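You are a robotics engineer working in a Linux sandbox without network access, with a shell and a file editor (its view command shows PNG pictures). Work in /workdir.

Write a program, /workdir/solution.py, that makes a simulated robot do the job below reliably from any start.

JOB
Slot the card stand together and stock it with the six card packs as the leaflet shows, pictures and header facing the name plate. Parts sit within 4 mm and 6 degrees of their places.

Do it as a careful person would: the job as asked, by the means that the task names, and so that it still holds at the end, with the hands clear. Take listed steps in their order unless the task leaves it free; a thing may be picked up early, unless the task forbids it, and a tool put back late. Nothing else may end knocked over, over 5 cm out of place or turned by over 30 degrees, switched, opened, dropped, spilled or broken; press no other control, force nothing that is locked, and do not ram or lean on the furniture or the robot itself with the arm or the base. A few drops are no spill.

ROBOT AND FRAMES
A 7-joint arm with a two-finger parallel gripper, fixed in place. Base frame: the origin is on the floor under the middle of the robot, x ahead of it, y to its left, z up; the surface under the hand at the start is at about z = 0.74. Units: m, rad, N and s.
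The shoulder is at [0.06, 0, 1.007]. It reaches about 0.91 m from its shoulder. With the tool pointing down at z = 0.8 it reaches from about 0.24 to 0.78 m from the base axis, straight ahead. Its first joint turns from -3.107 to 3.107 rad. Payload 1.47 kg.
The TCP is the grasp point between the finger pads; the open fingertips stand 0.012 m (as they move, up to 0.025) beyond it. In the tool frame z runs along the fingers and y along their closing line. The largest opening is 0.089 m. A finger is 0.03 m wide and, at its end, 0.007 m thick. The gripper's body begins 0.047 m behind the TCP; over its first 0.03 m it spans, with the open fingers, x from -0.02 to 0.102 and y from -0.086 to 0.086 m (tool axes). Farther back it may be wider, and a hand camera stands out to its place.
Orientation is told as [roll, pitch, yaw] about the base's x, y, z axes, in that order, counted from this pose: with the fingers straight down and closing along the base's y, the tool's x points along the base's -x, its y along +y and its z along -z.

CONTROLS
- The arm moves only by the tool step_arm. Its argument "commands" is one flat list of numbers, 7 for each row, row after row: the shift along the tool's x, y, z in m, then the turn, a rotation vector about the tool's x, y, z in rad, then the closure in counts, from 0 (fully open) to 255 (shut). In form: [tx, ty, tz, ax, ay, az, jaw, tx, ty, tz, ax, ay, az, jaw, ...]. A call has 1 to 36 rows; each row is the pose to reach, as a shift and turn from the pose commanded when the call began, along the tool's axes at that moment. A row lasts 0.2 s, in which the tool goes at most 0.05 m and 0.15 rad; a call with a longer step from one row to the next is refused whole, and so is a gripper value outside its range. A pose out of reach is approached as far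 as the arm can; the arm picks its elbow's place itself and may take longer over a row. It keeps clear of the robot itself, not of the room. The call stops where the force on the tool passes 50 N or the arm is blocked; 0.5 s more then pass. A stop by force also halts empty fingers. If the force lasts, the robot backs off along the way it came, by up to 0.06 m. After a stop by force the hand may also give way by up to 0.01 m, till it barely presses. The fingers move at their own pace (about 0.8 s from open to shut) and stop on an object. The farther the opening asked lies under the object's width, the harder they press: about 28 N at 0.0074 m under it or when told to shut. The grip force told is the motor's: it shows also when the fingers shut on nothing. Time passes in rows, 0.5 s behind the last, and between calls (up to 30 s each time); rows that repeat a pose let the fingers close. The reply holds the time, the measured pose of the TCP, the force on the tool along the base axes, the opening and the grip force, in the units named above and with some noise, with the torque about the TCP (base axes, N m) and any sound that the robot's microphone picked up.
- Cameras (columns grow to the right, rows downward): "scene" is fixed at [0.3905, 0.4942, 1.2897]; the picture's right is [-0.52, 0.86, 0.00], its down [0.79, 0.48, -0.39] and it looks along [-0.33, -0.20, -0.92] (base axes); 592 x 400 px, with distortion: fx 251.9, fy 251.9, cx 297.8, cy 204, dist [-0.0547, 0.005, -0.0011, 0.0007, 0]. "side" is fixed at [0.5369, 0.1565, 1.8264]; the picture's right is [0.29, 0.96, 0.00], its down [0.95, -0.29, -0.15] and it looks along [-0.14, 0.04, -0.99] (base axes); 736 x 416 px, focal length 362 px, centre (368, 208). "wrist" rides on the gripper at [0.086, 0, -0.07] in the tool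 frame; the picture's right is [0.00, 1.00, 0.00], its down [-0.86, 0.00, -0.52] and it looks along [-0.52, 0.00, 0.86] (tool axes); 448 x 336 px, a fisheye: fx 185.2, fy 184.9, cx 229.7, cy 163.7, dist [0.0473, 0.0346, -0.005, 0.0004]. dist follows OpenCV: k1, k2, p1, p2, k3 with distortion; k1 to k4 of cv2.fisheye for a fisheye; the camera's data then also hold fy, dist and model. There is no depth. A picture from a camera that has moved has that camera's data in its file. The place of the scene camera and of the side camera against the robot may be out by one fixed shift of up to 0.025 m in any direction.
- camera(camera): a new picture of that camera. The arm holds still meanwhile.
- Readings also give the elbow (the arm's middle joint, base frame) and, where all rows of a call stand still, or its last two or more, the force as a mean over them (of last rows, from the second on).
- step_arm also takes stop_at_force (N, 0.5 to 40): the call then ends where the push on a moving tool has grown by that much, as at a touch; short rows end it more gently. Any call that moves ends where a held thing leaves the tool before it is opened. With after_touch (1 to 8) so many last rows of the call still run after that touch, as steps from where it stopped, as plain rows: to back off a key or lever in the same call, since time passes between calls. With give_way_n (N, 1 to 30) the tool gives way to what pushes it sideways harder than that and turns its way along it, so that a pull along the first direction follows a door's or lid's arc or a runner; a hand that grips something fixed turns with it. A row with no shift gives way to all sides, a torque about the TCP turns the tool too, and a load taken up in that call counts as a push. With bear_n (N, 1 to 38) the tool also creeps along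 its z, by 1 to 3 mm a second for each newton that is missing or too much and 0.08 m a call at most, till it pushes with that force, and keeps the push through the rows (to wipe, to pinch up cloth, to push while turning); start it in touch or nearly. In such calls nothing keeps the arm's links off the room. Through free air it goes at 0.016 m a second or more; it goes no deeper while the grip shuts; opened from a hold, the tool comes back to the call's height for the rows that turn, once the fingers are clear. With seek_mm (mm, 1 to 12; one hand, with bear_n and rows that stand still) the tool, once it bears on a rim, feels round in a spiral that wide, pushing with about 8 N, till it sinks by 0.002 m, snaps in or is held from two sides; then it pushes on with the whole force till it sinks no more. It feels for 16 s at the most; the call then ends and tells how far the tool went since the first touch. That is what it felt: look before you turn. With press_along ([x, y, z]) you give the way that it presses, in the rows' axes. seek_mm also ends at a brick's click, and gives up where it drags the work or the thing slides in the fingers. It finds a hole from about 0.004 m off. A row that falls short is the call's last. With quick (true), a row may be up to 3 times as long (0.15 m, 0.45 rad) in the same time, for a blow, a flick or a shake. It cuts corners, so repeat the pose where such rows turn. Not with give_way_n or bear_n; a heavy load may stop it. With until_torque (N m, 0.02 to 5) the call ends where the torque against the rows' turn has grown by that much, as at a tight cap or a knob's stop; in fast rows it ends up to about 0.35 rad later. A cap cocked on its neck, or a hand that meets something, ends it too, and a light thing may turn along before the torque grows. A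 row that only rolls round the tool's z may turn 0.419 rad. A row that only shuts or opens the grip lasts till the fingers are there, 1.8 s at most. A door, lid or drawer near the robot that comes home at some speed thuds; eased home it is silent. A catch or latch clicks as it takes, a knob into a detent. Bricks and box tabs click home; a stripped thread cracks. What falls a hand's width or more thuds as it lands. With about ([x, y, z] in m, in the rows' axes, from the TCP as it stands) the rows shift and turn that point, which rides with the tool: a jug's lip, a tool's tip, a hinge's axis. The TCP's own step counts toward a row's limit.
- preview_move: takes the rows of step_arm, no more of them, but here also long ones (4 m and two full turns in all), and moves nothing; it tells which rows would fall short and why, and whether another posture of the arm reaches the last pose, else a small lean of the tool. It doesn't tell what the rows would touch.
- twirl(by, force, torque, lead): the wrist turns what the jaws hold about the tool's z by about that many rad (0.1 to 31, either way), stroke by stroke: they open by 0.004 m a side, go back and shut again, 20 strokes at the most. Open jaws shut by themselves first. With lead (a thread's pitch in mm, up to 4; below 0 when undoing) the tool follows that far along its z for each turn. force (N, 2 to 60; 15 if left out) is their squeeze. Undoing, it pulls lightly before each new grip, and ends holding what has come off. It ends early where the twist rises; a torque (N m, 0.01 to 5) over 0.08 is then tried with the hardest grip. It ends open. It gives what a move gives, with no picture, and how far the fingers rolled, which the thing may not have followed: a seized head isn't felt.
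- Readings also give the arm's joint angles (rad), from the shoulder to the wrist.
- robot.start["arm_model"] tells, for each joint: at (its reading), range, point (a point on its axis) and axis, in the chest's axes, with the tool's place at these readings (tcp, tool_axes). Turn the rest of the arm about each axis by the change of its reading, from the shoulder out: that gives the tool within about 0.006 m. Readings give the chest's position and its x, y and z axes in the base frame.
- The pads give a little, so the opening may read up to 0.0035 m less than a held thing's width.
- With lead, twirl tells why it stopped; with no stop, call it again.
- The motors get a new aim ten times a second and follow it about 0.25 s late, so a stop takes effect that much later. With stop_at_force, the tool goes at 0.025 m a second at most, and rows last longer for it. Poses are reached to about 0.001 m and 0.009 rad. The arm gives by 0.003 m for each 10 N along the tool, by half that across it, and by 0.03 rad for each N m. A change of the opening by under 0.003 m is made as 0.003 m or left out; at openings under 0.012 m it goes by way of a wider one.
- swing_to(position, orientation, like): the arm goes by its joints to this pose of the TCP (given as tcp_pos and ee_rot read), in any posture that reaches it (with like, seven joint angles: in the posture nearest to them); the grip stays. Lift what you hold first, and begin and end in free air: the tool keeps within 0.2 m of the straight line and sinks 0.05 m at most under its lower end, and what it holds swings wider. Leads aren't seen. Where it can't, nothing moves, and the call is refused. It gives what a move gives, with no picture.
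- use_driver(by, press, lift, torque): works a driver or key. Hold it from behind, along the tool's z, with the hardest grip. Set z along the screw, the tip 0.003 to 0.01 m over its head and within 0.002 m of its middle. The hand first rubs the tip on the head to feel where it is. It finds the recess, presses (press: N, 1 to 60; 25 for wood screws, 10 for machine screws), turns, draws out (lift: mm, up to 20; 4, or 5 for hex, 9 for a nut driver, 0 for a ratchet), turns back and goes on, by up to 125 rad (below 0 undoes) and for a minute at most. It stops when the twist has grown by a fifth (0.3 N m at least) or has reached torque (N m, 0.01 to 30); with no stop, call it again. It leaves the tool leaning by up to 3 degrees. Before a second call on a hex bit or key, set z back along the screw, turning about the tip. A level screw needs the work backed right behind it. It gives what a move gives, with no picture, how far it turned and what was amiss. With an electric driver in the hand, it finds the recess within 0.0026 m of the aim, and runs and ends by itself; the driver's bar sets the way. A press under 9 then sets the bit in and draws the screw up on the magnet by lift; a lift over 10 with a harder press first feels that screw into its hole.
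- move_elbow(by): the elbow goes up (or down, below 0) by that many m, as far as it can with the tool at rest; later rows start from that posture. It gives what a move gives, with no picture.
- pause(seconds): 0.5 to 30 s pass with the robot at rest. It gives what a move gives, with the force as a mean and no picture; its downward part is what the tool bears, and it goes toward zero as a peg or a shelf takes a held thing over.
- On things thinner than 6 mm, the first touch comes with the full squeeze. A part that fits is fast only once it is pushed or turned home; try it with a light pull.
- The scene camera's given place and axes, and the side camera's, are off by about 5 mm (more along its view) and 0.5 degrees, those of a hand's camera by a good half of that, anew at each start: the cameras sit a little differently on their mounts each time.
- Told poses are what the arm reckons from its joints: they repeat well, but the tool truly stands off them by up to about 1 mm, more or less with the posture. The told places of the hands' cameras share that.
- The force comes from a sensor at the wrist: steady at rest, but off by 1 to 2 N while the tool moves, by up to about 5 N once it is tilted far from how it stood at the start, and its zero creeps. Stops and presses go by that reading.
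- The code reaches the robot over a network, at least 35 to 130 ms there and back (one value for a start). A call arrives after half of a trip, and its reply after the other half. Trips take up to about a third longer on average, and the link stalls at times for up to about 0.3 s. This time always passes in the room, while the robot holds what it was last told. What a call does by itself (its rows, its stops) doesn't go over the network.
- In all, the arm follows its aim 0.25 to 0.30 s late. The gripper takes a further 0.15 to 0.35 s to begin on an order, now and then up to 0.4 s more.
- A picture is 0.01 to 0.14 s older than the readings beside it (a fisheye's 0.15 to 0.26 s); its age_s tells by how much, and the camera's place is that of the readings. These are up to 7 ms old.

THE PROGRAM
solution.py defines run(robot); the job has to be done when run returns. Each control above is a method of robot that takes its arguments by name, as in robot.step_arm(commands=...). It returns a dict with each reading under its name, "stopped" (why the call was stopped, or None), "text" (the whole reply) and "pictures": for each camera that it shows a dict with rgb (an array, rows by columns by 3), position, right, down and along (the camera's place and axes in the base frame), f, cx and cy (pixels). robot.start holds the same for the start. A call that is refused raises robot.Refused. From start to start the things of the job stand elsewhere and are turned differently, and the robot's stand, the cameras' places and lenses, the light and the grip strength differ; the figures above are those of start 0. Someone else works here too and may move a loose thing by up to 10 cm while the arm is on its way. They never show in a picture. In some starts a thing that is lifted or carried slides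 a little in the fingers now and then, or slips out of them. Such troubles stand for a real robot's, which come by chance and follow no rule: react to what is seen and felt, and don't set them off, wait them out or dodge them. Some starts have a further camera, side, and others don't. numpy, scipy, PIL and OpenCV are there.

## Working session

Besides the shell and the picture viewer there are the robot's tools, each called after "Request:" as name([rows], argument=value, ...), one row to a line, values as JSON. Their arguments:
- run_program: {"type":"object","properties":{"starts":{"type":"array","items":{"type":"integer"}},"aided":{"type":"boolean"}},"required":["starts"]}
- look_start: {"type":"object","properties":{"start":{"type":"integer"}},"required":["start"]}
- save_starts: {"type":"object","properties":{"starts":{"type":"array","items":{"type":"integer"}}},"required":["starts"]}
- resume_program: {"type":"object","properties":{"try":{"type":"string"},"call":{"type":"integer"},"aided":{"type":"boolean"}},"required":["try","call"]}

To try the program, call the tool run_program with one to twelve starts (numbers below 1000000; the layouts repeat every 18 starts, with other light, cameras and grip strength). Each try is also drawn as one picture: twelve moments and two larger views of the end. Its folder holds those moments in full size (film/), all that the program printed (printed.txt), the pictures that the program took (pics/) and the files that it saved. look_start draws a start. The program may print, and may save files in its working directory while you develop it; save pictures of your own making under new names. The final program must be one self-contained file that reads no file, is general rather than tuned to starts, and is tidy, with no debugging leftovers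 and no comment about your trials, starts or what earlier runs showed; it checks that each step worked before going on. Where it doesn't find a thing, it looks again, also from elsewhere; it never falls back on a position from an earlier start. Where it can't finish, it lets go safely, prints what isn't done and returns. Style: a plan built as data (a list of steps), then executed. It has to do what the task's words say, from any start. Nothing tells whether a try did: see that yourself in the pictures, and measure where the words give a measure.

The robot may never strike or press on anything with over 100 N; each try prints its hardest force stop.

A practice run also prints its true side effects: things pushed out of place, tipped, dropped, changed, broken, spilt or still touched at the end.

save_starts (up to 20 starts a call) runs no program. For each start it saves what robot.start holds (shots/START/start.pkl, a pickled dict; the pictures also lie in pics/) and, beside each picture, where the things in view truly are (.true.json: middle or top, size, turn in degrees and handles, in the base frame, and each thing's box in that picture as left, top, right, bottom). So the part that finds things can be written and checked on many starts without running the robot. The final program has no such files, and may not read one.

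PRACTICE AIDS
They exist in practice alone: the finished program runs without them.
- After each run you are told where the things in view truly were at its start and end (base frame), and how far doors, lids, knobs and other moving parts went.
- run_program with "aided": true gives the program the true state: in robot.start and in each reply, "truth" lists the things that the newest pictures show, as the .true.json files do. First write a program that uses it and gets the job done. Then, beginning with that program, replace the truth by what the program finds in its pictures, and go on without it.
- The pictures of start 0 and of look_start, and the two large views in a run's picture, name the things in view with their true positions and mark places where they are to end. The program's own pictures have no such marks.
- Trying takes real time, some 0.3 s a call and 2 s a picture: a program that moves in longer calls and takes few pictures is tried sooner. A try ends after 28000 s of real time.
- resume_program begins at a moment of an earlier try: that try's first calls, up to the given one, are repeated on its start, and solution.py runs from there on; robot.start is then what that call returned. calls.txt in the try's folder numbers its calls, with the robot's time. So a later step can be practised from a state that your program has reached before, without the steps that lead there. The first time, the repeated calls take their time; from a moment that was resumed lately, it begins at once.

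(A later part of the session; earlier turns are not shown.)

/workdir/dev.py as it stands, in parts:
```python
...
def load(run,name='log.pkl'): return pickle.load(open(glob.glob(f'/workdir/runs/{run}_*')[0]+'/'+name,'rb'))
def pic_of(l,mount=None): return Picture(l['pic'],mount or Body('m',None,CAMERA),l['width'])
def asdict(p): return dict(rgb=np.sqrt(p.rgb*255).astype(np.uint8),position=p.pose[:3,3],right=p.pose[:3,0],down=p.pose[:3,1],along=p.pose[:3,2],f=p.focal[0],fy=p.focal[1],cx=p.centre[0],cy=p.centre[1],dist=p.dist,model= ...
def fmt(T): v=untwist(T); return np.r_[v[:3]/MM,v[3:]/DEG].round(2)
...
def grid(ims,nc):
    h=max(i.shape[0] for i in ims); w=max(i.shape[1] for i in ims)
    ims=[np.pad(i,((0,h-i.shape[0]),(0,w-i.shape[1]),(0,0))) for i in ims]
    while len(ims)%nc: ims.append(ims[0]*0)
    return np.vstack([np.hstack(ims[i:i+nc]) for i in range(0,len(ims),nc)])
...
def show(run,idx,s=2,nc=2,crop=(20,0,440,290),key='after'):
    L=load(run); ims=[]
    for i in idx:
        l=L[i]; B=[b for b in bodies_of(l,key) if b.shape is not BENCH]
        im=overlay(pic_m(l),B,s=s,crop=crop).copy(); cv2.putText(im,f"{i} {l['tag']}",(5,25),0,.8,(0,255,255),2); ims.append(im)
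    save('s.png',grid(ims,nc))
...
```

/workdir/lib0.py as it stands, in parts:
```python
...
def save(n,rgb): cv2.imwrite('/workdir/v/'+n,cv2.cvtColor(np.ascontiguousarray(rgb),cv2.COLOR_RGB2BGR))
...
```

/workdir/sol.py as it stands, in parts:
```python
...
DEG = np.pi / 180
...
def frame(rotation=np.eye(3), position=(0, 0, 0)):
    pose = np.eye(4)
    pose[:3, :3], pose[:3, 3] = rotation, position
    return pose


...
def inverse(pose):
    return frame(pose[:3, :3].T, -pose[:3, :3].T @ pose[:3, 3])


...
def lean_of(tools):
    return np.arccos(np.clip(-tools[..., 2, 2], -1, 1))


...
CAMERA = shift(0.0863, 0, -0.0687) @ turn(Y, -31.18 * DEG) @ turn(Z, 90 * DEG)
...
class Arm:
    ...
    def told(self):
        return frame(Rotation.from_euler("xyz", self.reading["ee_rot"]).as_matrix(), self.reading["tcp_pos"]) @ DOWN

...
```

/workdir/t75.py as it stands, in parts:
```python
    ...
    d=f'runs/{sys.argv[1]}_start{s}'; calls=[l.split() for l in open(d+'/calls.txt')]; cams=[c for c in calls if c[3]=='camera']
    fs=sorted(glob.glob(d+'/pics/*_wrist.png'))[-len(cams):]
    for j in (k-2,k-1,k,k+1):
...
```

```bash
cd /workdir && cat src/f_grips.py; sed -n 1,105p src/i_eyes.py
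```

```text
# ---------------------------------------------------------------- grips

PAD = np.array([(x, 0, z) for x in np.arange(-14.5, 15) for z in np.arange(-29.5, 0)]) * MM
STAND_OFF = shift(z=-0.045)


def fingertips(axis, anchor, tilt, side):
    """The frame of fingertips at an anchor that close along an axis and lean about it."""
    closing = np.eye(3)[axis]
    along = turn(closing, tilt * DEG)[:3, :3] @ (-Z if axis < 2 else -Y)
    return frame(np.array([np.cross(side * closing, along), side * closing, along]).T, np.multiply(anchor, MM))


def grips(boxes, axis, anchor, tilts, depths, offsets=(0,), cost=0.0, copies=(np.eye(4),)):
    """Grips that close on boxes along an axis, leaning about that axis, with the tips a depth past an anchor.

    A grip is the tool's pose in the thing's frame, the width between the pads and a cost, which
    grows as the pads touch less of the boxes.
    """
    width, found = 2 * boxes[0, 1, axis], []
    for tilt, side, depth, offset in itertools.product(tilts, (1, -1), depths, offsets):
        tips = fingertips(axis, anchor, tilt, side) @ shift(offset * MM, 0, depth * MM)
        touching = PAD[within(boxes, apply(tips, PAD))]
        if len(touching) >= 45 and touching.std(0).sum() > 6 * MM:
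            weakness = 25 / np.sqrt(len(touching)) + abs(offset) / 20
            found += [(copy @ tips @ shift(z=-fingertip(width)), width, cost + weakness) for copy in copies]
    return found


def rim_grips(boxes, axis):
    """Grips on the faces of a board from all round its rim, for a part that has fallen."""
    middle, found = np.average(boxes[:, 0], axis=0, weights=boxes[:, 1].prod(1)), []
    for tilt, offset in itertools.product(range(0, 360, 15), range(-80, 81, 20)):
        ray = apply(fingertips(axis, middle / MM, tilt, 1), (offset * X + np.outer(np.arange(-120, 120), Z)) * MM)
        for rim in ray[within(boxes, ray)][:1]:
            found += grips(boxes, axis, rim / MM, (tilt,), (18, 11), cost=2 + np.linalg.norm(rim - middle) / 0.06)
    return found


def edge_grips(axis, anchor, width, down, depth=2):
    """Grips on the edges of a panel that lies flat. A corner of each pad comes down a depth past the anchor."""
    closing, found = np.eye(3)[axis], []
    for tilt, side in itertools.product((-55, -45, -35, -26, -12, 0, 12, 26, 35, 45, 55), (1, -1)):
        along = turn(closing, tilt * DEG)[:3, :3] @ down
        across = np.cross(side * closing, along)
        tips = frame(np.array([across, side * closing, along]).T,
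                     (anchor + depth * down - 15.5 * across * np.sign(round(across @ down, 3))) * MM)
        found.append((tips @ shift(z=-fingertip(width * MM)), width * MM, 5))
    return found


def panel_grips(shape, height):
    found = grips(shape.boxes, 1, (0, 0, height), range(-30, 31, 10), (14, 19)) + rim_grips(shape.boxes, 1)
    found += grips(shape.boxes, 1, (0, 0, height), (0,), (10,), cost=1)
    for x, down in itertools.product((-75, -45, -15, 15, 45, 75), (Y, -Y)):
        found += edge_grips(2, (x, 0, height / 2), height, down) if height * MM < FULL_OPENING else []
    return found


def side_grips(shape, inward):
    board = shape.boxes[shape.boxes[:, 0, 0] == 0]
    found = grips(board, 0, (0, 19, 110), (-10, 0, 10), (18,)) + rim_grips(board, 0)
    for (y, height), down in itertools.product(((-9, 76), (-26, 76), (-43, 42)), (X, -X)):
        found += edge_grips(2, (0, y, height / 2), height, down)
    for (middle, half), axis in itertools.product(shape.boxes[shape.boxes[:, 0, 0] != 0] / MM, (1, 2)):
        found += edge_grips(axis, middle, 2 * half[axis], -inward * X, 1.7)
    return found


TILTS = (-62, -55, -45, -35, -25, -15, 0, 15, 25, 35, 45, 55, 62)
GRIPS = {
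    LEFT_SIDE: side_grips(LEFT_SIDE, 1),
    RIGHT_SIDE: side_grips(RIGHT_SIDE, -1),
    LOW_RAIL: panel_grips(LOW_RAIL, 38),
    TALL_RAIL: panel_grips(TALL_RAIL, 72),
    HEADER: panel_grips(HEADER, 125),
    SHELF: (grips(SHELF.boxes[1:], 0, (0, 0, 53), TILTS, (4, 9, 15, 25), (-12, -6, 0, 6, 12))
            + grips(SHELF.boxes[1:], 0, (0, 0, 30), (-120, -90, -60, -45, 45, 60, 90, 120), (0, 8), cost=1)
            + grips(SHELF.boxes[1:], 1, (0, 0, 45), TILTS, (4, 10, 20), (-10, 0, 10))
            + rim_grips(SHELF.boxes, 1) + rim_grips(SHELF.boxes[:1], 2)),
    PACK: (grips(PACK.boxes, 0, (0, 0, 38), TILTS, (7, 12, 20), (-10, -5, 0, 5, 10), copies=QUARTERS)
           + grips(PACK.boxes, 0, (0, 0, 38), TILTS, (12, 20), (-19, -15, 15, 19), cost=3, copies=QUARTERS)
           + grips(PACK.boxes, 0, (0, 0, 0), (-135, -120, -105, -90, -75, -60, -45, 45, 60, 75, 90, 105, 120, 135),
                   (-4, 0, 6), cost=1, copies=QUARTERS[:2])
           + grips(PACK.boxes, 1, (0, 0, 38), TILTS, (15, 28), (-15, 0, 15), copies=QUARTERS)),
}
GRIPS = {shape: [np.array(column) for column in zip(*rows)] for shape, rows in GRIPS.items()}


def grip_of(shape, number):
    return [column[number] for column in GRIPS[shape]]


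def opening(width, tight=False):
    """How wide the fingers open to take a thing of this width, or to let it go in a tight place."""
    return min(FULL_OPENING, width + (0.004 if tight and width > 0.012 else 0.012 if tight else 0.016))


class Spot:
    """A pose where a thing rests or is to rest, and what each grip costs there.

    way lists the offsets, in the base frame, by which the thing comes down to it;
    back is the side from which the camera sees little of it.
    """

    def __init__(self, room, shape, pose, way=(0.03 * Z,), taking=False, back=np.zeros(3)):
        self.room, self.shape, self.pose, self.way, self.taking = room, shape, pose, way, taking
        self.itself = Room([Body("", shape, pose)])
        self.tools = pose @ GRIPS[shape][0]
        passes = np.array([self.tools, shift(*way[0]) @ self.tools, self.tools @ STAND_OFF])
        self.guess = strain(passes).max(0) + np.maximum(self.tools[:, :3, 0] @ back, 0)
        self.face_down = shape is PACK and pose[2, 1] > 0.7
        self.known = {}

    def cost(self, grip):
        if grip not in self.known:
            self.known[grip] = self.guess[grip] + self.tightness(grip)
        return self.known[grip]

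    def tightness(self, grip):
        """What it costs that the hand has little room here; infinite if it has none."""
        tool, width = self.tools[grip], GRIPS[self.shape][1][grip]
        hand = hand_boxes(opening(width) if self.taking else max(width, opening(0.005, True)))
        if self.itself.gap(tool, hand_boxes(opening(width, True))) < 1.5 * MM:
            return np.inf
        least = np.inf
        for pose in [tool, *line(tool, tool @ STAND_OFF, 0.016), *(shift(*offset) @ tool for offset in self.way)]:
            least = min(least, self.room.gap(pose, hand, 0.008))
            if least < (1.5 if self.taking else 0.4) * MM:
                return np.inf
        if min(self.room.arm_gap(tool), self.room.arm_gap(tool @ STAND_OFF)) < 0.003:
            return np.inf
        return 3 * (1 - least / 0.008) ** 2


def best_grip(start, goals):
    """The cheapest grip that suits a spot and one of the goals: its cost, its number and that goal."""
    guesses = GRIPS[start.shape][2] + start.guess + np.array([goal.guess for goal in goals])
    best = (np.inf, None, None)
    for k, grip in zip(*np.unravel_index(np.argsort(guesses, axis=None), guesses.shape)):
        if guesses[k, grip] >= best[0]:
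            break
        if np.isfinite(start.cost(grip)):
            cost = GRIPS[start.shape][2][grip] + start.cost(grip) + goals[k].cost(grip)
            if cost < best[0]:
                best = (cost, grip, goals[k])
    return best


def mat_stops(room, shape, bench):
    """Free places on the mat to set a thing down for a new grip: a spot to put it on and one to take it from."""
    probe = np.array([box((-25, 25), (-25, 25), (12, 100))])
    places = [bench @ shift(x, y) for x in np.arange(-0.34, 0.35, 0.015) for y in np.arange(-0.24, 0.15, 0.015)]
    loose = Room([body for body in room.bodies if body.shape is not BENCH])

    def merit(place):
        off = abs(radius_of(place) - 0.56)
        return loose.gap(place, probe, 0.06) - 0.35 * max(0, off - 0.08) - 0.01 * off - 0.06 * room.hazard(place[:3, 3])

    def free(pose):
        return room.over_mat(apply(pose, shape.points[::20]), 0.005) and loose.gap(pose, shape.boxes) > 0.015

    places, stops = sorted(places, key=merit, reverse=True)[:350], []
    for rest, yaw in itertools.product(RESTS[shape], range(0, 360, 30)):
        chosen = []
        for pose in (place @ turn(Z, yaw * DEG) @ rest for place in places):
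            if all(np.linalg.norm((pose - other)[:3, 3]) > 0.07 for other in chosen) and free(pose):
                chosen.append(pose)
            if len(chosen) == 6:
                break
        stops += [(Spot(room, shape, pose), Spot(room, shape, pose, taking=True)) for pose in chosen]
    for put, _ in stops:
        put.guess += 3 * room.hazard(put.pose[:3, 3])
    return stops


def fixture_stops(room, shape, fixture):
    """The same on top of the plinth, or for a panel in the free slots of the rack, upright or on its end."""
    others = Room([body for body in room.bodies if body is not fixture])
    if fixture.shape is PLINTH:
        seats = [flat(x, 0, 0, yaw * DEG) @ rest
                 for x in (-0.03, 0.03) for yaw in range(0, 360, 20) for rest in RESTS[shape]]
    else:
        seats = [shift(*slot[:3, 3]) @ flip @ stance
                 for _, slot in RACK_SLOTS for flip in FLIPS for stance in STANCES.get(shape, ())]
    return [(Spot(room, shape, pose, (0.022 * Z,)), Spot(room, shape, pose, taking=True))
            for pose in (fixture.pose @ seat for seat in seats) if others.gap(pose, shape.boxes) > 0.005]


def plan_grip(start, goals, stops, direct=True):
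    """The first grip and goal of the cheapest way to one of the goals, with as few stopovers as give a fair way.

    A pack that lies face down has to show its picture first.
    """
    best = best_grip(start, goals) if direct and not start.face_down else (np.inf, None, None)
    if best[0] < 7.5:
        return best[1:]
    stops, onward = stops(), {goal: 0.0 for goal in goals}
    for further in range(4):
        last, onward = onward, {}
        for put, take in stops:
            if put not in last and (further or not put.face_down):
                cost, _, goal = best_grip(take, list(last))
                if goal:
                    onward[put] = last[goal] + cost + 2 * apart(put.pose, goal.pose)[0]
        ways = [(cost + onward[put] + 2 * apart(start.pose, put.pose)[0], grip, put)
                for put in onward for cost, grip, _ in [best_grip(start, [put])]]
        best = min([best, *ways], key=lambda way: way[0])
        if best[0] < 30 or not onward:
            break
    return best[1:]


def slides(room, body, way):
    """Whether a part is free to slide this way over the mat."""
    poses = [shift(*way * part + 0.003 * Z) @ body.pose for part in np.linspace(0, 1, 8)]
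    gaps = [room.gap(pose, body.shape.boxes, 0.002) for pose in poses]
    return room.over_mat(apply(poses[-1], body.shape.points.mean(0)), 0.06) and min(gaps) > gaps[0] - MM


def pushes(room, body):
    """Pushes that slide a part into the open, best first: its new spot, and where the shut fingers begin and end."""
    boxes, hand, itself = body.shape.boxes, hand_boxes(0.004), Room([body])
    middle, height = apply(body.pose, body.shape.points.mean(0)), max(lowest(body.pose, boxes), MAT) + 2.5 * MM
    tools = [turn(Z, yaw * DEG) @ turn(Y, lean * DEG) @ turn(Z, spin * DEG) @ DOWN
             for lean in (0, 15, 30) for yaw in range(0, 360, 30) for spin in range(0, 360 if lean else 1, 90)]
    tools = sorted((shift(*middle[:2], height - lowest(tool, hand)) @ tool for tool in tools), key=strain)

    def free(tool):
        return np.isfinite(strain(tool)) and min(room.gap(tool, hand, 0.003), room.arm_gap(tool)) > 2 * MM

    ways = [far * turn(Z, yaw * DEG)[:3, 0] for far in (0.05, 0.1) for yaw in range(0, 360, 20)]
    spots = [Spot(room, body.shape, shift(*way) @ body.pose, taking=True) for way in ways if slides(room, body, way)]
    for spot in sorted(spots, key=lambda spot: best_grip(spot, [spot])[0]):
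        way = (spot.pose - body.pose)[:3, 3]
        for tool in tools if best_grip(spot, [spot])[2] else ():
            behind = (shift(*-far * unit(way)) @ tool for far in np.arange(0, 0.4, 0.004))
            first = next(pose for pose in behind if itself.gap(pose, hand) > 0.006)
            last = shift(*way + 0.008 * unit(way)) @ first
            if all(map(free, [shift(z=0.04) @ first, first, *line(first, last)])):
                yield spot, first, last
                break


def rakes(room, body, shape):
    """Spots where a long part slopes down to the mat behind a far one. Their ways end with the pull on it.

    The pull acts a little towards the part's farthest corner, so that it turns broadside on.
    """
    points, itself = apply(body.pose, body.shape.points), Room([body])
    middle, farthest = points.mean(0), max(points, key=lambda point: radius_of(shift(*point)))
    for yaw in to_polar(shift(*middle))[1] + np.array([0, -20, 20, -40, 40]) * DEG:
        outward, across = turn(Z, yaw)[:3, :2].T
        pulls = [-far * outward for far in (0.11, 0.08, 0.05) if slides(room, body, -far * outward)]
        for pull, end, edge, side in itertools.product(pulls[:1], FLIPS, QUARTERS[::2], (0.011, 0.018)):
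            pose = turn(Z, yaw) @ turn(Y, 35 * DEG) @ end @ edge
            tip = min(apply(pose, shape.points), key=lambda point: point[2])
            aim = np.r_[middle[:2], MAT] + side * across * np.sign((farthest - middle) @ across)
            behind = (shift(*aim - tip + far * outward) @ pose for far in np.arange(0, 0.4, 0.003))
            pose = next(pose for pose in behind if itself.gap(pose, shape.boxes) > 0.005)
            if all(room.gap(shift(*part * pull + 0.01 * Z) @ pose, shape.boxes) > 0.005 for part in (0, 0.5, 1)):
                spot = Spot(Room([body, *room.bodies]), shape, pose, (0.03 * Z, pull / 2, pull))
                spot.guess += 150 * np.linalg.norm(apply(pose, shape.points) - middle, axis=1).min()
                yield spot


# ---------------------------------------------------------------- keeping track of the bench

SWAY = give(1.2, 1.2, 0.8, 0.1, 0.1, 0.1)
MOUNTING = give(2, 2, 3, 0.3, 0.3, 0.3)
SEATED = give(0.7, 0.7, 0.4, 0.7, 0.7, 0.5)
STANDING = give(0.4, 0.4, 0, 0, 0, 0.2)
TOLERANCE = 3.2 * MM, 5 * DEG

# Where the camera goes to survey the bench, and what it looks at, in the bench's frame.
VIEWS = (((0.15, -0.22, 0.36), (0.17, -0.18, 0)), ((0.38, -0.25, 0.34), (0.33, -0.15, 0)),
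         ((0.43, -0.02, 0.34), (0.33, -0.07, 0)), ((0.15, 0.04, 0.34), (0.22, -0.03, 0)),
         ((-0.12, 0.0, 0.36), (-0.12, -0.06, 0)), ((-0.31, -0.19, 0.36), (-0.24, -0.14, 0)))


def looseness(body):
    """How far a thing at rest may be from where it is thought to be."""
    return SEATED if body.parent else leeway(body, 1.5, 1.5 if settled(body) is None else 0.3)


class Watcher:
    """Moves the hand and its camera about, and keeps a picture of the bench in mind."""

    def __init__(self, robot):
        self.arm = Arm(robot)
        self.mount = Body("camera", None, CAMERA)
        self.things, self.missing, self.doubted, self.placed = [], [], [], {}
        self.bench = self.rack = self.plinth = self.white = self.held = None
        self.rounds = itertools.cycle(((-100, 0, 100), (-70, 30, 130), (-130, -30, 70)))

    def room(self, *without):
        return Room([body for body in self.things if body not in without])

    def loose(self):
        return [body for body in self.things if body.shape in GRIPS and body.parent is None]

    def movable(self):
        """The things that may move by themselves: not the bench, nor the parts that later ones have built in."""
        built_in = [body for body in list(self.placed.values())[:-1] if body.shape is not PACK]
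        return [body for body in self.things[2:] if body not in built_in]

    def go(self, pose, speed=0.14, floor=MAT + 0.085):
        """Takes the hand, with what it holds, over everything to a pose."""
        arm = self.arm
        load = [(np.eye(4), hand_boxes(round(arm.width, 3)))]
        arm.correct(arm.told)
        if self.held:
            load.append((self.held.local, self.held.shape.boxes))
        else:
            arm.unwind()
        up, across, down = route(self.room(self.held), load, arm.aim, pose, arm.spin, floor)
        if lean_of(pose) > 30 * DEG and down:
            arm.follow([arm.aim, *up, *across], speed)
            arm.raise_elbow()
            up = across = []
        arm.follow([*up, *across, *down, pose], speed)
        arm.raise_elbow()
        if lean_of(pose) > 45 * DEG and arm.winding > WOUND_UP and not self.held:
            raise Trouble("the forearm hangs too low")

    def spread(self, width):
        """Sets the opening, after lifting the hand as far as that needs."""
        room, arm = self.room(), self.arm
        lifts = [shift(z=height) @ arm.aim for height in np.arange(0, 0.1, 0.01)]
        clear = next((pose for pose in lifts if room.gap(pose, hand_boxes(width)) > 0.003), lifts[0])
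        if clear is not lifts[0]:
            arm.move(clear)
        arm.open_to(width)
        if arm.reading["grip_force"] > 8:
            raise Trouble("something is caught between the fingers")

    def look(self):
        picture = self.arm.look(self.mount)
        if self.held:
            self.held.parent = picture.hand
        return picture

    def measure(self, free):
        """Takes a picture, places the hand by all that it shows, and fits what is free."""
        picture = self.look()
        found = fit([picture], self.things[2:], self.things, {picture.hand: SWAY, **free})
        self.arm.correct(picture.hand.pose)
        return picture, found

    def refit(self, picture, body, found, start, slack):
        """Fits a body anew from a start and with another give. Keeps that only if it suits the picture far better."""
        first, body.local = body.local, start
        second = fit([picture], [body], self.things, {body: slack})[body]
        if share(second) >= max(share(found) + 0.15, 0.7):
            return second
        body.local = first
        return found

    def views(self, sights):
        """Pictures from these places, or from as little higher as leaves the hand room."""
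        pictures, room = [], self.room()
        for eye, target, spins in sights:
            for pose in (vantage(eye + lift * Z, target, spins) for lift in np.arange(0, 0.16, 0.02)):
                if min(room.gap(pose, hand_boxes(0.004)), room.arm_gap(pose)) > 0.027:
                    self.go(pose, floor=MAT + 0.17)
                    pictures.append(self.look())
                    break
        return pictures
```

```bash
cd /workdir && head -3 runs/082_start160/calls.txt | cut -c1-300; sed -n '300,335p' runs/082_start160/calls.txt | cut -c1-160; ls runs/082_start160 runs/081_start324; cat src/z_dev.py; cat data.py; cat mkresume.py
```

```text
1 1.8 s step_arm
2 1.9 s camera
3 7.9 s step_arm
300 672.5 s step_arm
301 674.6 s step_arm
302 674.7 s camera
303 676.2 s step_arm
304 684.8 s step_arm
305 687.8 s step_arm
306 687.8 s camera
307 689.0 s step_arm
308 691.8 s step_arm
309 693.4 s step_arm
310 695.1 s step_arm
311 695.2 s camera
312 697.1 s step_arm
313 701.8 s step_arm
314 701.9 s camera
315 703.1 s step_arm
316 704.9 s step_arm
317 706.8 s step_arm
318 706.9 s camera
319 708.4 s step_arm
320 716.5 s step_arm
321 718.3 s step_arm
322 718.4 s camera
323 719.6 s step_arm
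324 720.8 s step_arm
325 720.8 s camera
326 722.0 s step_arm
327 726.7 s step_arm
328 728.1 s step_arm
329 728.2 s camera
330 730.2 s step_arm
331 730.2 s camera
332 732.0 s step_arm
333 740.0 s step_arm
334 740.0 s camera
335 741.4 s step_arm
runs/081_start324:
calls.txt
detail.txt
film
film.png
log.pkl
pics
printed.txt
solution.py

runs/082_start160:
calls.txt
film
film.png
pics
printed.txt
solution.py


import pickle, traceback, builtins, sys, time
DETAIL = []; EVENTS = []
def note(*a): DETAIL.append(' '.join(map(str, a)))
def event(*a): note('**', *a); EVENTS.append(' '.join(map(str, a)))
np.set_printoptions(suppress=True, precision=2, linewidth=200)
def fmt(T): v = untwist(T); return np.r_[v[:3]/MM, v[3:]/DEG].round(1)
f1 = lambda v: ' '.join(f'{x:.1f}' for x in v)
NAMES = {v: k for k, v in list(globals().items()) if isinstance(v, Shape)}
_find = find
def find(sights, family, things, hints=(), *a):
    t = time.process_time(); r = _find(sights, family, things, hints, *a); b = family[0]; v = sum(fit([s.picture for s in sights], family, things + family, {}).values())
    note('  find', b.name, r > .66, len(sights), f'{share(v):.2f}/{v[1].sum():.0f} {time.process_time() - t:.0f}s', fmt(b.pose), f'sound {r:.2f}'); return r
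Base = Worker
class Worker(Base):
    def __init__(self, robot):
        super().__init__(robot); self.log = []; globals()['W'] = self
        cam = robot.camera
        def camera(**k):
            r = cam(**k); self.raw = r; self.calls += 1; return r
        robot.camera = camera; self.calls = 0
        st = robot.step_arm; seen = set()
        def step_arm(**k):
            r = st(**k); self.calls += 1; lines = [x for x in r['text'].split('\n') if not any(x.startswith(y) for y in ('t:', 'tcp_pos', 'ee_rot', 'ft_force', 'mean force', 'wrist_t', 'width', 'grip_f', 'joint', 'elbow', 'chest'))]
            key = ''.join(c for c in ' '.join(lines) if not c.isdigit())
            if key not in seen or 'heard' in key: seen.add(key); note('  >>', r['t'], lines, r['stopped'])
            return r
        robot.step_arm = step_arm
        feel = self.arm.feel
        def feel2(pose, *a):
            r = feel(pose, *a); note('  feel', r, f1(fmt(inverse(pose) @ self.arm.tool)), '|', f1(self.arm.reading['ft_force'])); return r
        self.arm.feel = feel2
    def state(self):
        return [dict(name=b.name, shape=NAMES[b.shape], pose=b.pose, held=b is self.held, placed=b in self.placed.values(), parent=b.parent and b.parent.name) for b in self.things]
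    def look(self):
        p = super().look(); self.pic = p; self.told = p.hand.pose; self.locals = {b: b.local for b in self.things}
        f = sys._getframe(1); names = []
        while f: names.append(f.f_code.co_name); f = f.f_back
        tag = next(n for n in names if n in ('survey', 'take_stock', 'measure_load', 'take', 'centre', 'put', 'push', 'rake_in'))
        self.log.append(dict(tag=tag, pic=self.raw['pictures']['wrist'], width=p.width, q=self.arm.reading['joint angles'], t=self.arm.reading['t'], truth=self.raw.get('truth'), before=self.state(), mount=self.mount.local, white=self.white)); p.entry = self.log[-1]
        return p
    def measure(self, free):
        picture, found = super().measure(free); body = list(free)[-1]; l = self.log[-1]
        l.update(after=self.state(), name=body.name, index=self.things.index(body), hand=picture.hand.pose)
        out = f"{share(found[body]):.2f}/{found[body][1].sum():.0f} d[{f1(fmt(inverse(self.locals[body]) @ body.local))}] hand[{f1(fmt(inverse(self.told) @ picture.hand.pose)[:3])}]"
        out += ' ' + ','.join(f'{b.name}:{share(v):.2f}' for b, v in found.items() if b is not body and amiss(v, .6))
        note(len(self.log) - 1, f"t{self.arm.reading['t']:.0f}", l['tag'], body.name, out)
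        return picture, found
    def measure_load(self):
        super().measure_load(); d = fmt(inverse(self.locals[self.held]) @ self.held.local); e = inverse(self.pic.hand.pose) @ self.pic.entry['after'][self.pic.entry['index']]['pose']
        if apart(e, self.held.local)[0] > 1e-6: event('swung', self.held.name, f1(d))
    def adjust(self, pictures, mount=False):
        found = super().adjust(pictures, mount)
        for p in pictures: p.entry.update(hand=p.hand.pose, mount=self.mount.local, after=self.state())
        note('adjust', len(pictures), f'#{len(self.log)}', f1(fmt(inverse(CAMERA) @ self.mount.local)), ' '.join(f'{b.name[:4]}:{share(v):.2f}' for b, v in found.items())); return found
    def lose(self, body): event('lose', body.name); super().lose(body)
    def read(self, pictures, body):
        r = super().read(pictures, body)
        if r: (event if self.log[-1]['tag'] != 'survey' else note)('read turned', body.name)
        return r
    def shift_part(self, body, grip, goal, step):
        T = body.pose @ GRIPS[body.shape][0][grip]
        (note if step else event)('move', body.name, 'final' if step else 'aside', f'w{GRIPS[body.shape][1][grip] * 1000:.0f} lean {lean_of(T) / DEG:.0f}>{lean_of(goal.tools[grip]) / DEG:.0f}')
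        super().shift_part(body, grip, goal, step)
    def centre(self, step, body, width):
        t = self.arm.reading['t']; super().centre(step, body, width)
        if self.arm.reading['t'] > t + 2: event('centred', body.name)
    def push(self, body, first, last):
        event('push', body.name, f1((last - first)[:2, 3] / MM)); super().push(body, first, last)
    def rake_in(self, rake, grip, spot, body):
        event('rake', body.name, 'with', rake.name, f1(spot.way[-1][:2] / MM), f'lean {lean_of(spot.tools[grip]) / DEG:.0f}'); super().rake_in(rake, grip, spot, body)
    def review(self, pictures, steps):
        n = len(self.redone); super().review(pictures, steps)
        if len(steps) == 1 or len(self.redone) > n: event('review', steps[0] and steps[0].part, 'redo', [s.part for s in self.redone[n:]])
    def free_hand(self):
        e = sys._getframe(1).f_locals.get('last')
        if e: event(f"t{self.arm.reading['t']:.0f} #{len(self.log)} TROUBLE", e, self.held and self.held.name, f'z{self.arm.tool[2, 3]:.3f}'); note('   at', [f.name for f in traceback.extract_tb(e.__traceback__)])
        super().free_hand()
_run = run
def run(robot):
    try: _run(robot)
    except Exception: print(traceback.format_exc()[-900:])
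    finally:
        err = [np.abs(fmt(inverse(W.place(s)) @ b.pose)[:3]).max() for s, b in W.placed.items()]
        for s, b in W.placed.items(): note('final', s.part, fmt(inverse(W.place(s)) @ b.pose))
        print('; '.join(EVENTS)[:1500], '| worst', max(err or [0]))
        pickle.dump(W.log, open('log.pkl', 'wb')); open('detail.txt', 'w').write('\n'.join(DETAIL))
from dev import *
import os
def logs():
    out=[]
    for f in sorted(glob.glob('/workdir/runs/0*/log.pkl')):
        n=os.path.basename(os.path.dirname(f))
        if int(n[:3])>=14: out.append(n)
    return out
def log(n): return pickle.load(open(f'/workdir/runs/{n}/log.pkl','rb'))
def survey_of(n):
    L=[l for l in log(n)[:35] if l["tag"]=="survey" and "after" in l]; return L
# usage: mkresume.py RUN LOGINDEX  -> src/z_resume.py
from data import *
n,i=sys.argv[1],int(sys.argv[2]); L=log(n); l=L[i]; st=l.get('after') or l['before']
white=next(x['white'] for x in L if x['white'] is not None)
data=dict(state=[{**s,'pose':s['pose'].tolist()} for s in st],mount=l['mount'].tolist(),white=white.tolist())
open('src/z_resume.py','w').write(f'''
STATE = {data!r}
Resumed = Worker
class Worker(Resumed):
    def survey(self):
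        self.things = [Body(s['name'], globals()[s['shape']], np.array(s['pose'])) for s in STATE['state']]
        self.bench = self.things[0]; self.rack, self.plinth = (next(b for b in self.things if b.name == k) for k in ('rack', 'plinth'))
        self.mount.local, self.white = np.array(STATE['mount']), np.array(STATE['white'])
        for s, b in zip(STATE['state'], self.things):
            if s['parent'] == 'rack': b.put(b.pose, self.rack)
        for st in FITTINGS:
            for s, b in zip(STATE['state'], self.things):
                if s['placed'] and b.name == st.part and self.in_place(st, b, .01, .2): self.placed[st] = b; b.put(b.pose, self.plinth)
        self.arm.open_to(self.arm.width)
    def gather(self): pass
''')
t=l['t']; print([x for x in open(f'runs/{n}/calls.txt') if 'camera' in x and abs(float(x.split()[1])-t)<.5])
```

```bash
cd /workdir && cat > t140.py <<'E'
# list pictures of an unaided run with hand pose; usage: t140.py RUN_startS k0 k1 [show...]
import glob, sys
from data import *
d='runs/'+sys.argv[1]; calls=[l.split() for l in open(d+'/calls.txt')]; cams=[c for c in calls if c[3]=='camera']
fs=sorted(glob.glob(d+'/pics/*_wrist.png'))[-len(cams):]
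ims=[]
for j in range(int(sys.argv[2]),int(sys.argv[3])):
    J=json.load(open(fs[j][:-3]+'json')); told=frame(np.array([J['right'],J['down'],J['along']]).T,J['position'])@inverse(CAMERA)
    print(j,cams[j][0],cams[j][1],np.round(told[:3,3],3),f'lean {lean_of(told)/DEG:.0f}')
    if len(sys.argv)>4 and j in eval(sys.argv[4]):
        im=cv2.imread(fs[j])[...,::-1].astype(float); im=(np.clip(im/np.percentile(im,99),0,1)**.8*255).astype(np.uint8).copy()
        cv2.putText(im,f'{j} call {cams[j][0]} t {cams[j][1]}',(5,20),0,.6,(0,255,255),2); ims.append(im)
if ims: save('s.png',grid(ims,4))
E
cat dev.py | head -20; python3 t140.py 082_start160 78 152 "range(106,118)"
```

```text
import glob,sys,types,pickle,json
def source(): return ''.join(open(f).read() for f in sorted(glob.glob('/workdir/src/[a-y]_*.py')))
open('/workdir/sol.py','w').write(source())
from sol import *
from lib0 import save,rect,start,truth
np.set_printoptions(suppress=True,precision=3,linewidth=200)
def load(run,name='log.pkl'): return pickle.load(open(glob.glob(f'/workdir/runs/{run}_*')[0]+'/'+name,'rb'))
def pic_of(l,mount=None): return Picture(l['pic'],mount or Body('m',None,CAMERA),l['width'])
def asdict(p): return dict(rgb=np.sqrt(p.rgb*255).astype(np.uint8),position=p.pose[:3,3],right=p.pose[:3,0],down=p.pose[:3,1],along=p.pose[:3,2],f=p.focal[0],fy=p.focal[1],cx=p.centre[0],cy=p.centre[1],dist=p.dist,model='fisheye' if p.fisheye else 'radial')
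def fmt(T): v=untwist(T); return np.r_[v[:3]/MM,v[3:]/DEG].round(2)
def overlay(p,bodies,others=(),s=3,crop=None):
    im=p.rgb/np.percentile(p.rgb,99.5); im=(np.clip(im,0,1)**0.35*255).astype(np.uint8); im=cv2.resize(im,None,fx=s,fy=s,interpolation=cv2.INTER_CUBIC)
    for b in bodies:
        i,px,n=clear_edges(p,b,[*bodies,*others])
        if not len(i): continue
        o,st=nearest_edges(edge_profiles(p,px,n,1.75))
        for q,oo,ss in zip(px,o,st):
            cv2.circle(im,tuple((((q+.5)*s-.5)*16).astype(int)),14,(0,255,0) if abs(oo)<1 and ss>2.5*p.grain else (255,0,0),-1,cv2.LINE_AA,4)
    if crop is not None: im=im[crop[1]*s:crop[3]*s,crop[0]*s:crop[2]*s]
    return im[::-1,::-1]
78 293 632.6 [0.532 0.031 0.99 ] lean 8
79 295 637.1 [0.535 0.02  0.99 ] lean 9
80 298 669.3 [0.532 0.027 0.952] lean 9
81 302 674.7 [0.526 0.028 0.908] lean 10
82 306 687.8 [0.683 0.016 0.844] lean 15
83 311 695.2 [0.691 0.009 0.858] lean 15
84 314 701.9 [ 0.543 -0.294  0.877] lean 0
85 318 706.9 [ 0.543 -0.292  0.834] lean 0
86 322 718.4 [0.516 0.027 0.96 ] lean 0
87 325 720.8 [0.526 0.028 0.962] lean 1
88 329 728.2 [0.526 0.028 0.897] lean 1
89 331 730.2 [0.526 0.028 0.942] lean 1
90 334 740.0 [0.672 0.023 0.876] lean 1
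91 338 745.3 [0.671 0.021 0.832] lean 0
92 346 760.8 [0.665 0.003 0.989] lean 8
93 348 764.9 [0.682 0.021 0.99 ] lean 8
94 350 769.2 [0.681 0.035 0.989] lean 8
95 353 805.7 [0.72  0.016 0.845] lean 1
96 357 811.0 [0.719 0.017 0.802] lean 1
97 361 822.1 [ 0.645 -0.155  0.8  ] lean 45
98 366 828.9 [ 0.63  -0.184  0.804] lean 45
99 369 860.9 [ 0.627 -0.19   0.809] lean 28
100 373 866.1 [ 0.637 -0.171  0.77 ] lean 28
101 378 879.2 [ 0.63  -0.231  0.847] lean 62
102 383 886.7 [ 0.61  -0.264  0.843] lean 58
103 386 891.2 [ 0.633 -0.228  0.877] lean 15
104 390 896.5 [ 0.639 -0.216  0.834] lean 15
105 394 912.4 [ 0.512 -0.059  0.961] lean 15
106 397 914.9 [ 0.524 -0.058  0.962] lean 15
107 401 922.0 [ 0.524 -0.058  0.897] lean 15
108 403 924.0 [ 0.536 -0.058  0.94 ] lean 15
109 406 952.6 [ 0.451 -0.46   0.803] lean 30
110 410 957.9 [ 0.43  -0.456  0.766] lean 30
111 415 968.5 [ 0.629 -0.233  0.822] lean 60
112 420 975.8 [ 0.608 -0.266  0.815] lean 60
113 423 981.5 [ 0.477 -0.238  0.877] lean 0
114 427 986.8 [ 0.476 -0.237  0.833] lean 0
115 435 1006.3 [0.547 0.016 1.007] lean 8
116 437 1010.6 [ 0.551 -0.005  1.026] lean 5
117 439 1014.9 [ 0.547 -0.025  1.007] lean 8
118 441 1021.2 [ 0.524 -0.021  0.99 ] lean 8
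119 443 1025.1 [ 0.554 -0.012  1.025] lean 6
120 445 1029.6 [0.554 0.002 1.025] lean 6
121 447 1033.5 [0.525 0.013 0.99 ] lean 8
122 449 1045.6 [ 0.362 -0.176  1.012] lean 20
123 451 1049.3 [ 0.398 -0.316  1.008] lean 20
124 453 1052.0 [ 0.553 -0.383  1.021] lean 8
125 456 1056.0 [ 0.598 -0.164  1.011] lean 15
126 459 1060.1 [0.562 0.092 1.031] lean 5
127 462 1064.0 [0.437 0.218 1.029] lean 13
128 464 1080.0 [ 0.434 -0.236  1.023] lean 12
129 467 1088.7 [ 0.475 -0.373  1.022] lean 6
130 469 1090.9 [ 0.521 -0.302  1.001] lean 24
131 471 1098.8 [ 0.603 -0.216  1.011] lean 16
132 474 1103.4 [0.633 0.049 1.013] lean 21
133 477 1107.4 [0.525 0.255 1.035] lean 7
134 480 1134.6 [ 0.639 -0.215  0.877] lean 1
135 484 1159.8 [ 0.657 -0.185  0.862] lean 34
136 488 1165.1 [ 0.645 -0.205  0.825] lean 35
137 493 1177.1 [ 0.586 -0.27   0.799] lean 55
138 498 1184.2 [ 0.556 -0.251  0.798] lean 52
139 501 1209.8 [ 0.595 -0.338  0.809] lean 28
140 505 1215.1 [ 0.605 -0.321  0.77 ] lean 28
141 511 1229.8 [ 0.632 -0.226  0.847] lean 62
142 516 1236.8 [ 0.611 -0.261  0.84 ] lean 62
143 519 1244.8 [ 0.637 -0.219  0.877] lean 0
144 523 1250.0 [ 0.635 -0.219  0.833] lean 1
145 528 1269.0 [0.475 0.029 0.926] lean 1
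146 531 1271.5 [0.484 0.028 0.929] lean 0
147 535 1278.1 [0.483 0.028 0.861] lean 1
148 537 1280.1 [0.482 0.028 0.906] lean 1
149 542 1288.2 [0.492 0.052 1.029] lean 9
150 544 1292.3 [0.51  0.03  1.029] lean 8
151 546 1296.8 [0.512 0.02  1.029] lean 9
```

View /workdir/v/s.png

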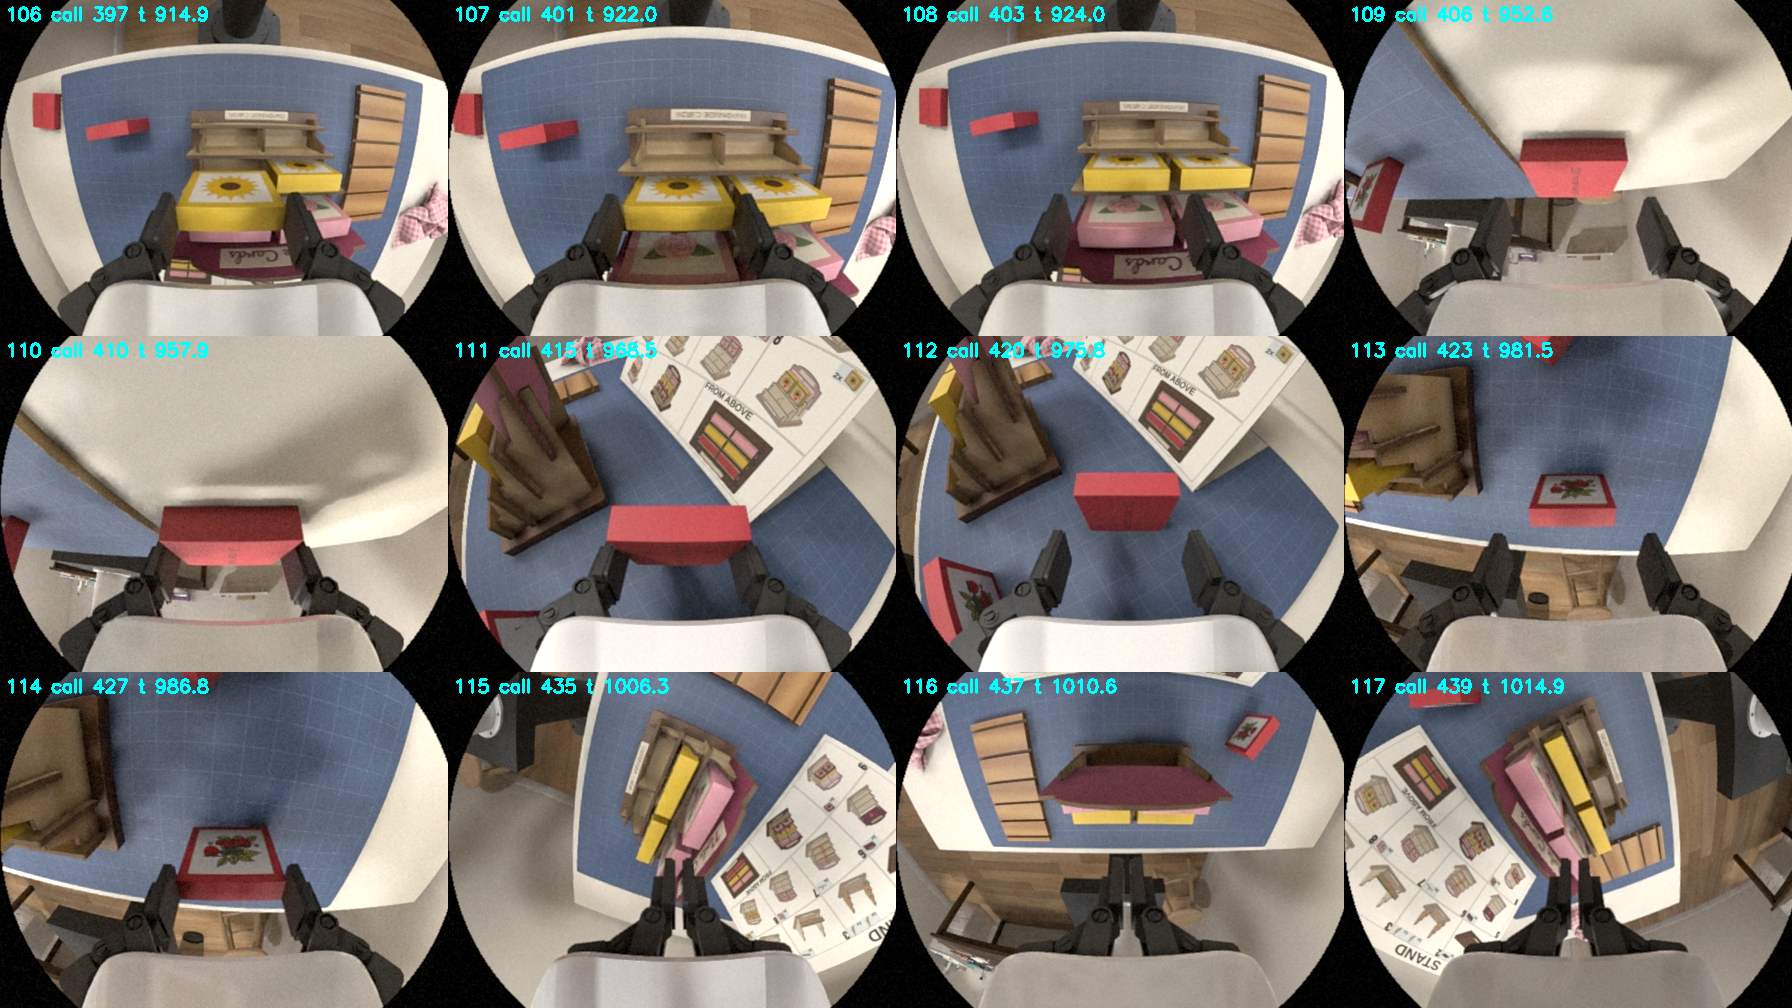

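```bash
cd /workdir && python3 t140.py 082_start160 56 98 "[73,74,75,76,77,78,80,81,82,83,84,85,90,91,92,93]" | head -24; sed -n '276,292p;336,347p;426,436p' runs/082_start160/calls.txt | tr '\n' ';'
```

```text
56 205 434.0 [ 0.547 -0.456  0.767] lean 15
57 209 449.2 [ 0.739 -0.318  0.803] lean 15
58 214 456.1 [ 0.732 -0.308  0.817] lean 15
59 219 489.4 [ 0.689 -0.354  0.807] lean 35
60 223 494.9 [ 0.708 -0.341  0.77 ] lean 35
61 229 509.2 [ 0.657 -0.328  0.849] lean 55
62 234 516.0 [ 0.624 -0.346  0.846] lean 55
63 237 521.2 [ 0.431 -0.257  0.863] lean 0
64 241 526.2 [ 0.431 -0.258  0.819] lean 0
65 246 540.3 [0.546 0.027 0.98 ] lean 0
66 249 542.8 [0.556 0.027 0.981] lean 0
67 253 549.5 [0.557 0.027 0.915] lean 0
68 255 551.5 [0.556 0.027 0.96 ] lean 1
69 259 565.0 [ 0.666 -0.323  0.878] lean 0
70 263 570.5 [ 0.665 -0.323  0.834] lean 0
71 266 580.5 [ 0.545 -0.059  0.995] lean 1
72 269 582.9 [ 0.556 -0.059  0.995] lean 0
73 273 590.4 [ 0.555 -0.059  0.931] lean 1
74 275 592.4 [ 0.554 -0.058  0.976] lean 0
75 279 602.9 [ 0.381 -0.297  0.877] lean 0
76 283 608.3 [ 0.381 -0.297  0.832] lean 0
77 291 628.5 [0.514 0.051 0.989] lean 9
78 293 632.6 [0.532 0.031 0.99 ] lean 8
79 295 637.1 [0.535 0.02  0.99 ] lean 9
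276 594.5 s step_arm;277 602.0 s step_arm;278 602.9 s move_elbow;279 602.9 s camera;280 604.2 s step_arm;281 606.2 s step_arm;282 608.2 s step_arm;283 608.3 s camera;284 609.8 s step_arm;285 618.1 s step_arm;286 620.3 s step_arm;287 621.9 s step_arm;288 624.2 s step_arm;289 626.2 s step_arm;290 628.5 s step_arm;291 628.5 s camera;292 632.5 s step_arm;336 743.2 s step_arm;337 745.3 s step_arm;338 745.3 s camera;339 746.9 s step_arm;340 749.9 s step_arm;341 751.3 s step_arm;342 753.7 s step_arm;343 755.7 s step_arm;344 759.7 s step_arm;345 760.7 s move_elbow;346 760.8 s camera;347 764.9 s step_arm;426 986.7 s step_arm;427 986.8 s camera;428 988.3 s step_arm;429 996.6 s step_arm;430 998.0 s step_arm;431 999.4 s step_arm;432 1002.0 s step_arm;433 1003.8 s step_arm;434 1006.2 s step_arm;435 1006.3 s camera;436 1010.5 s step_arm;
```

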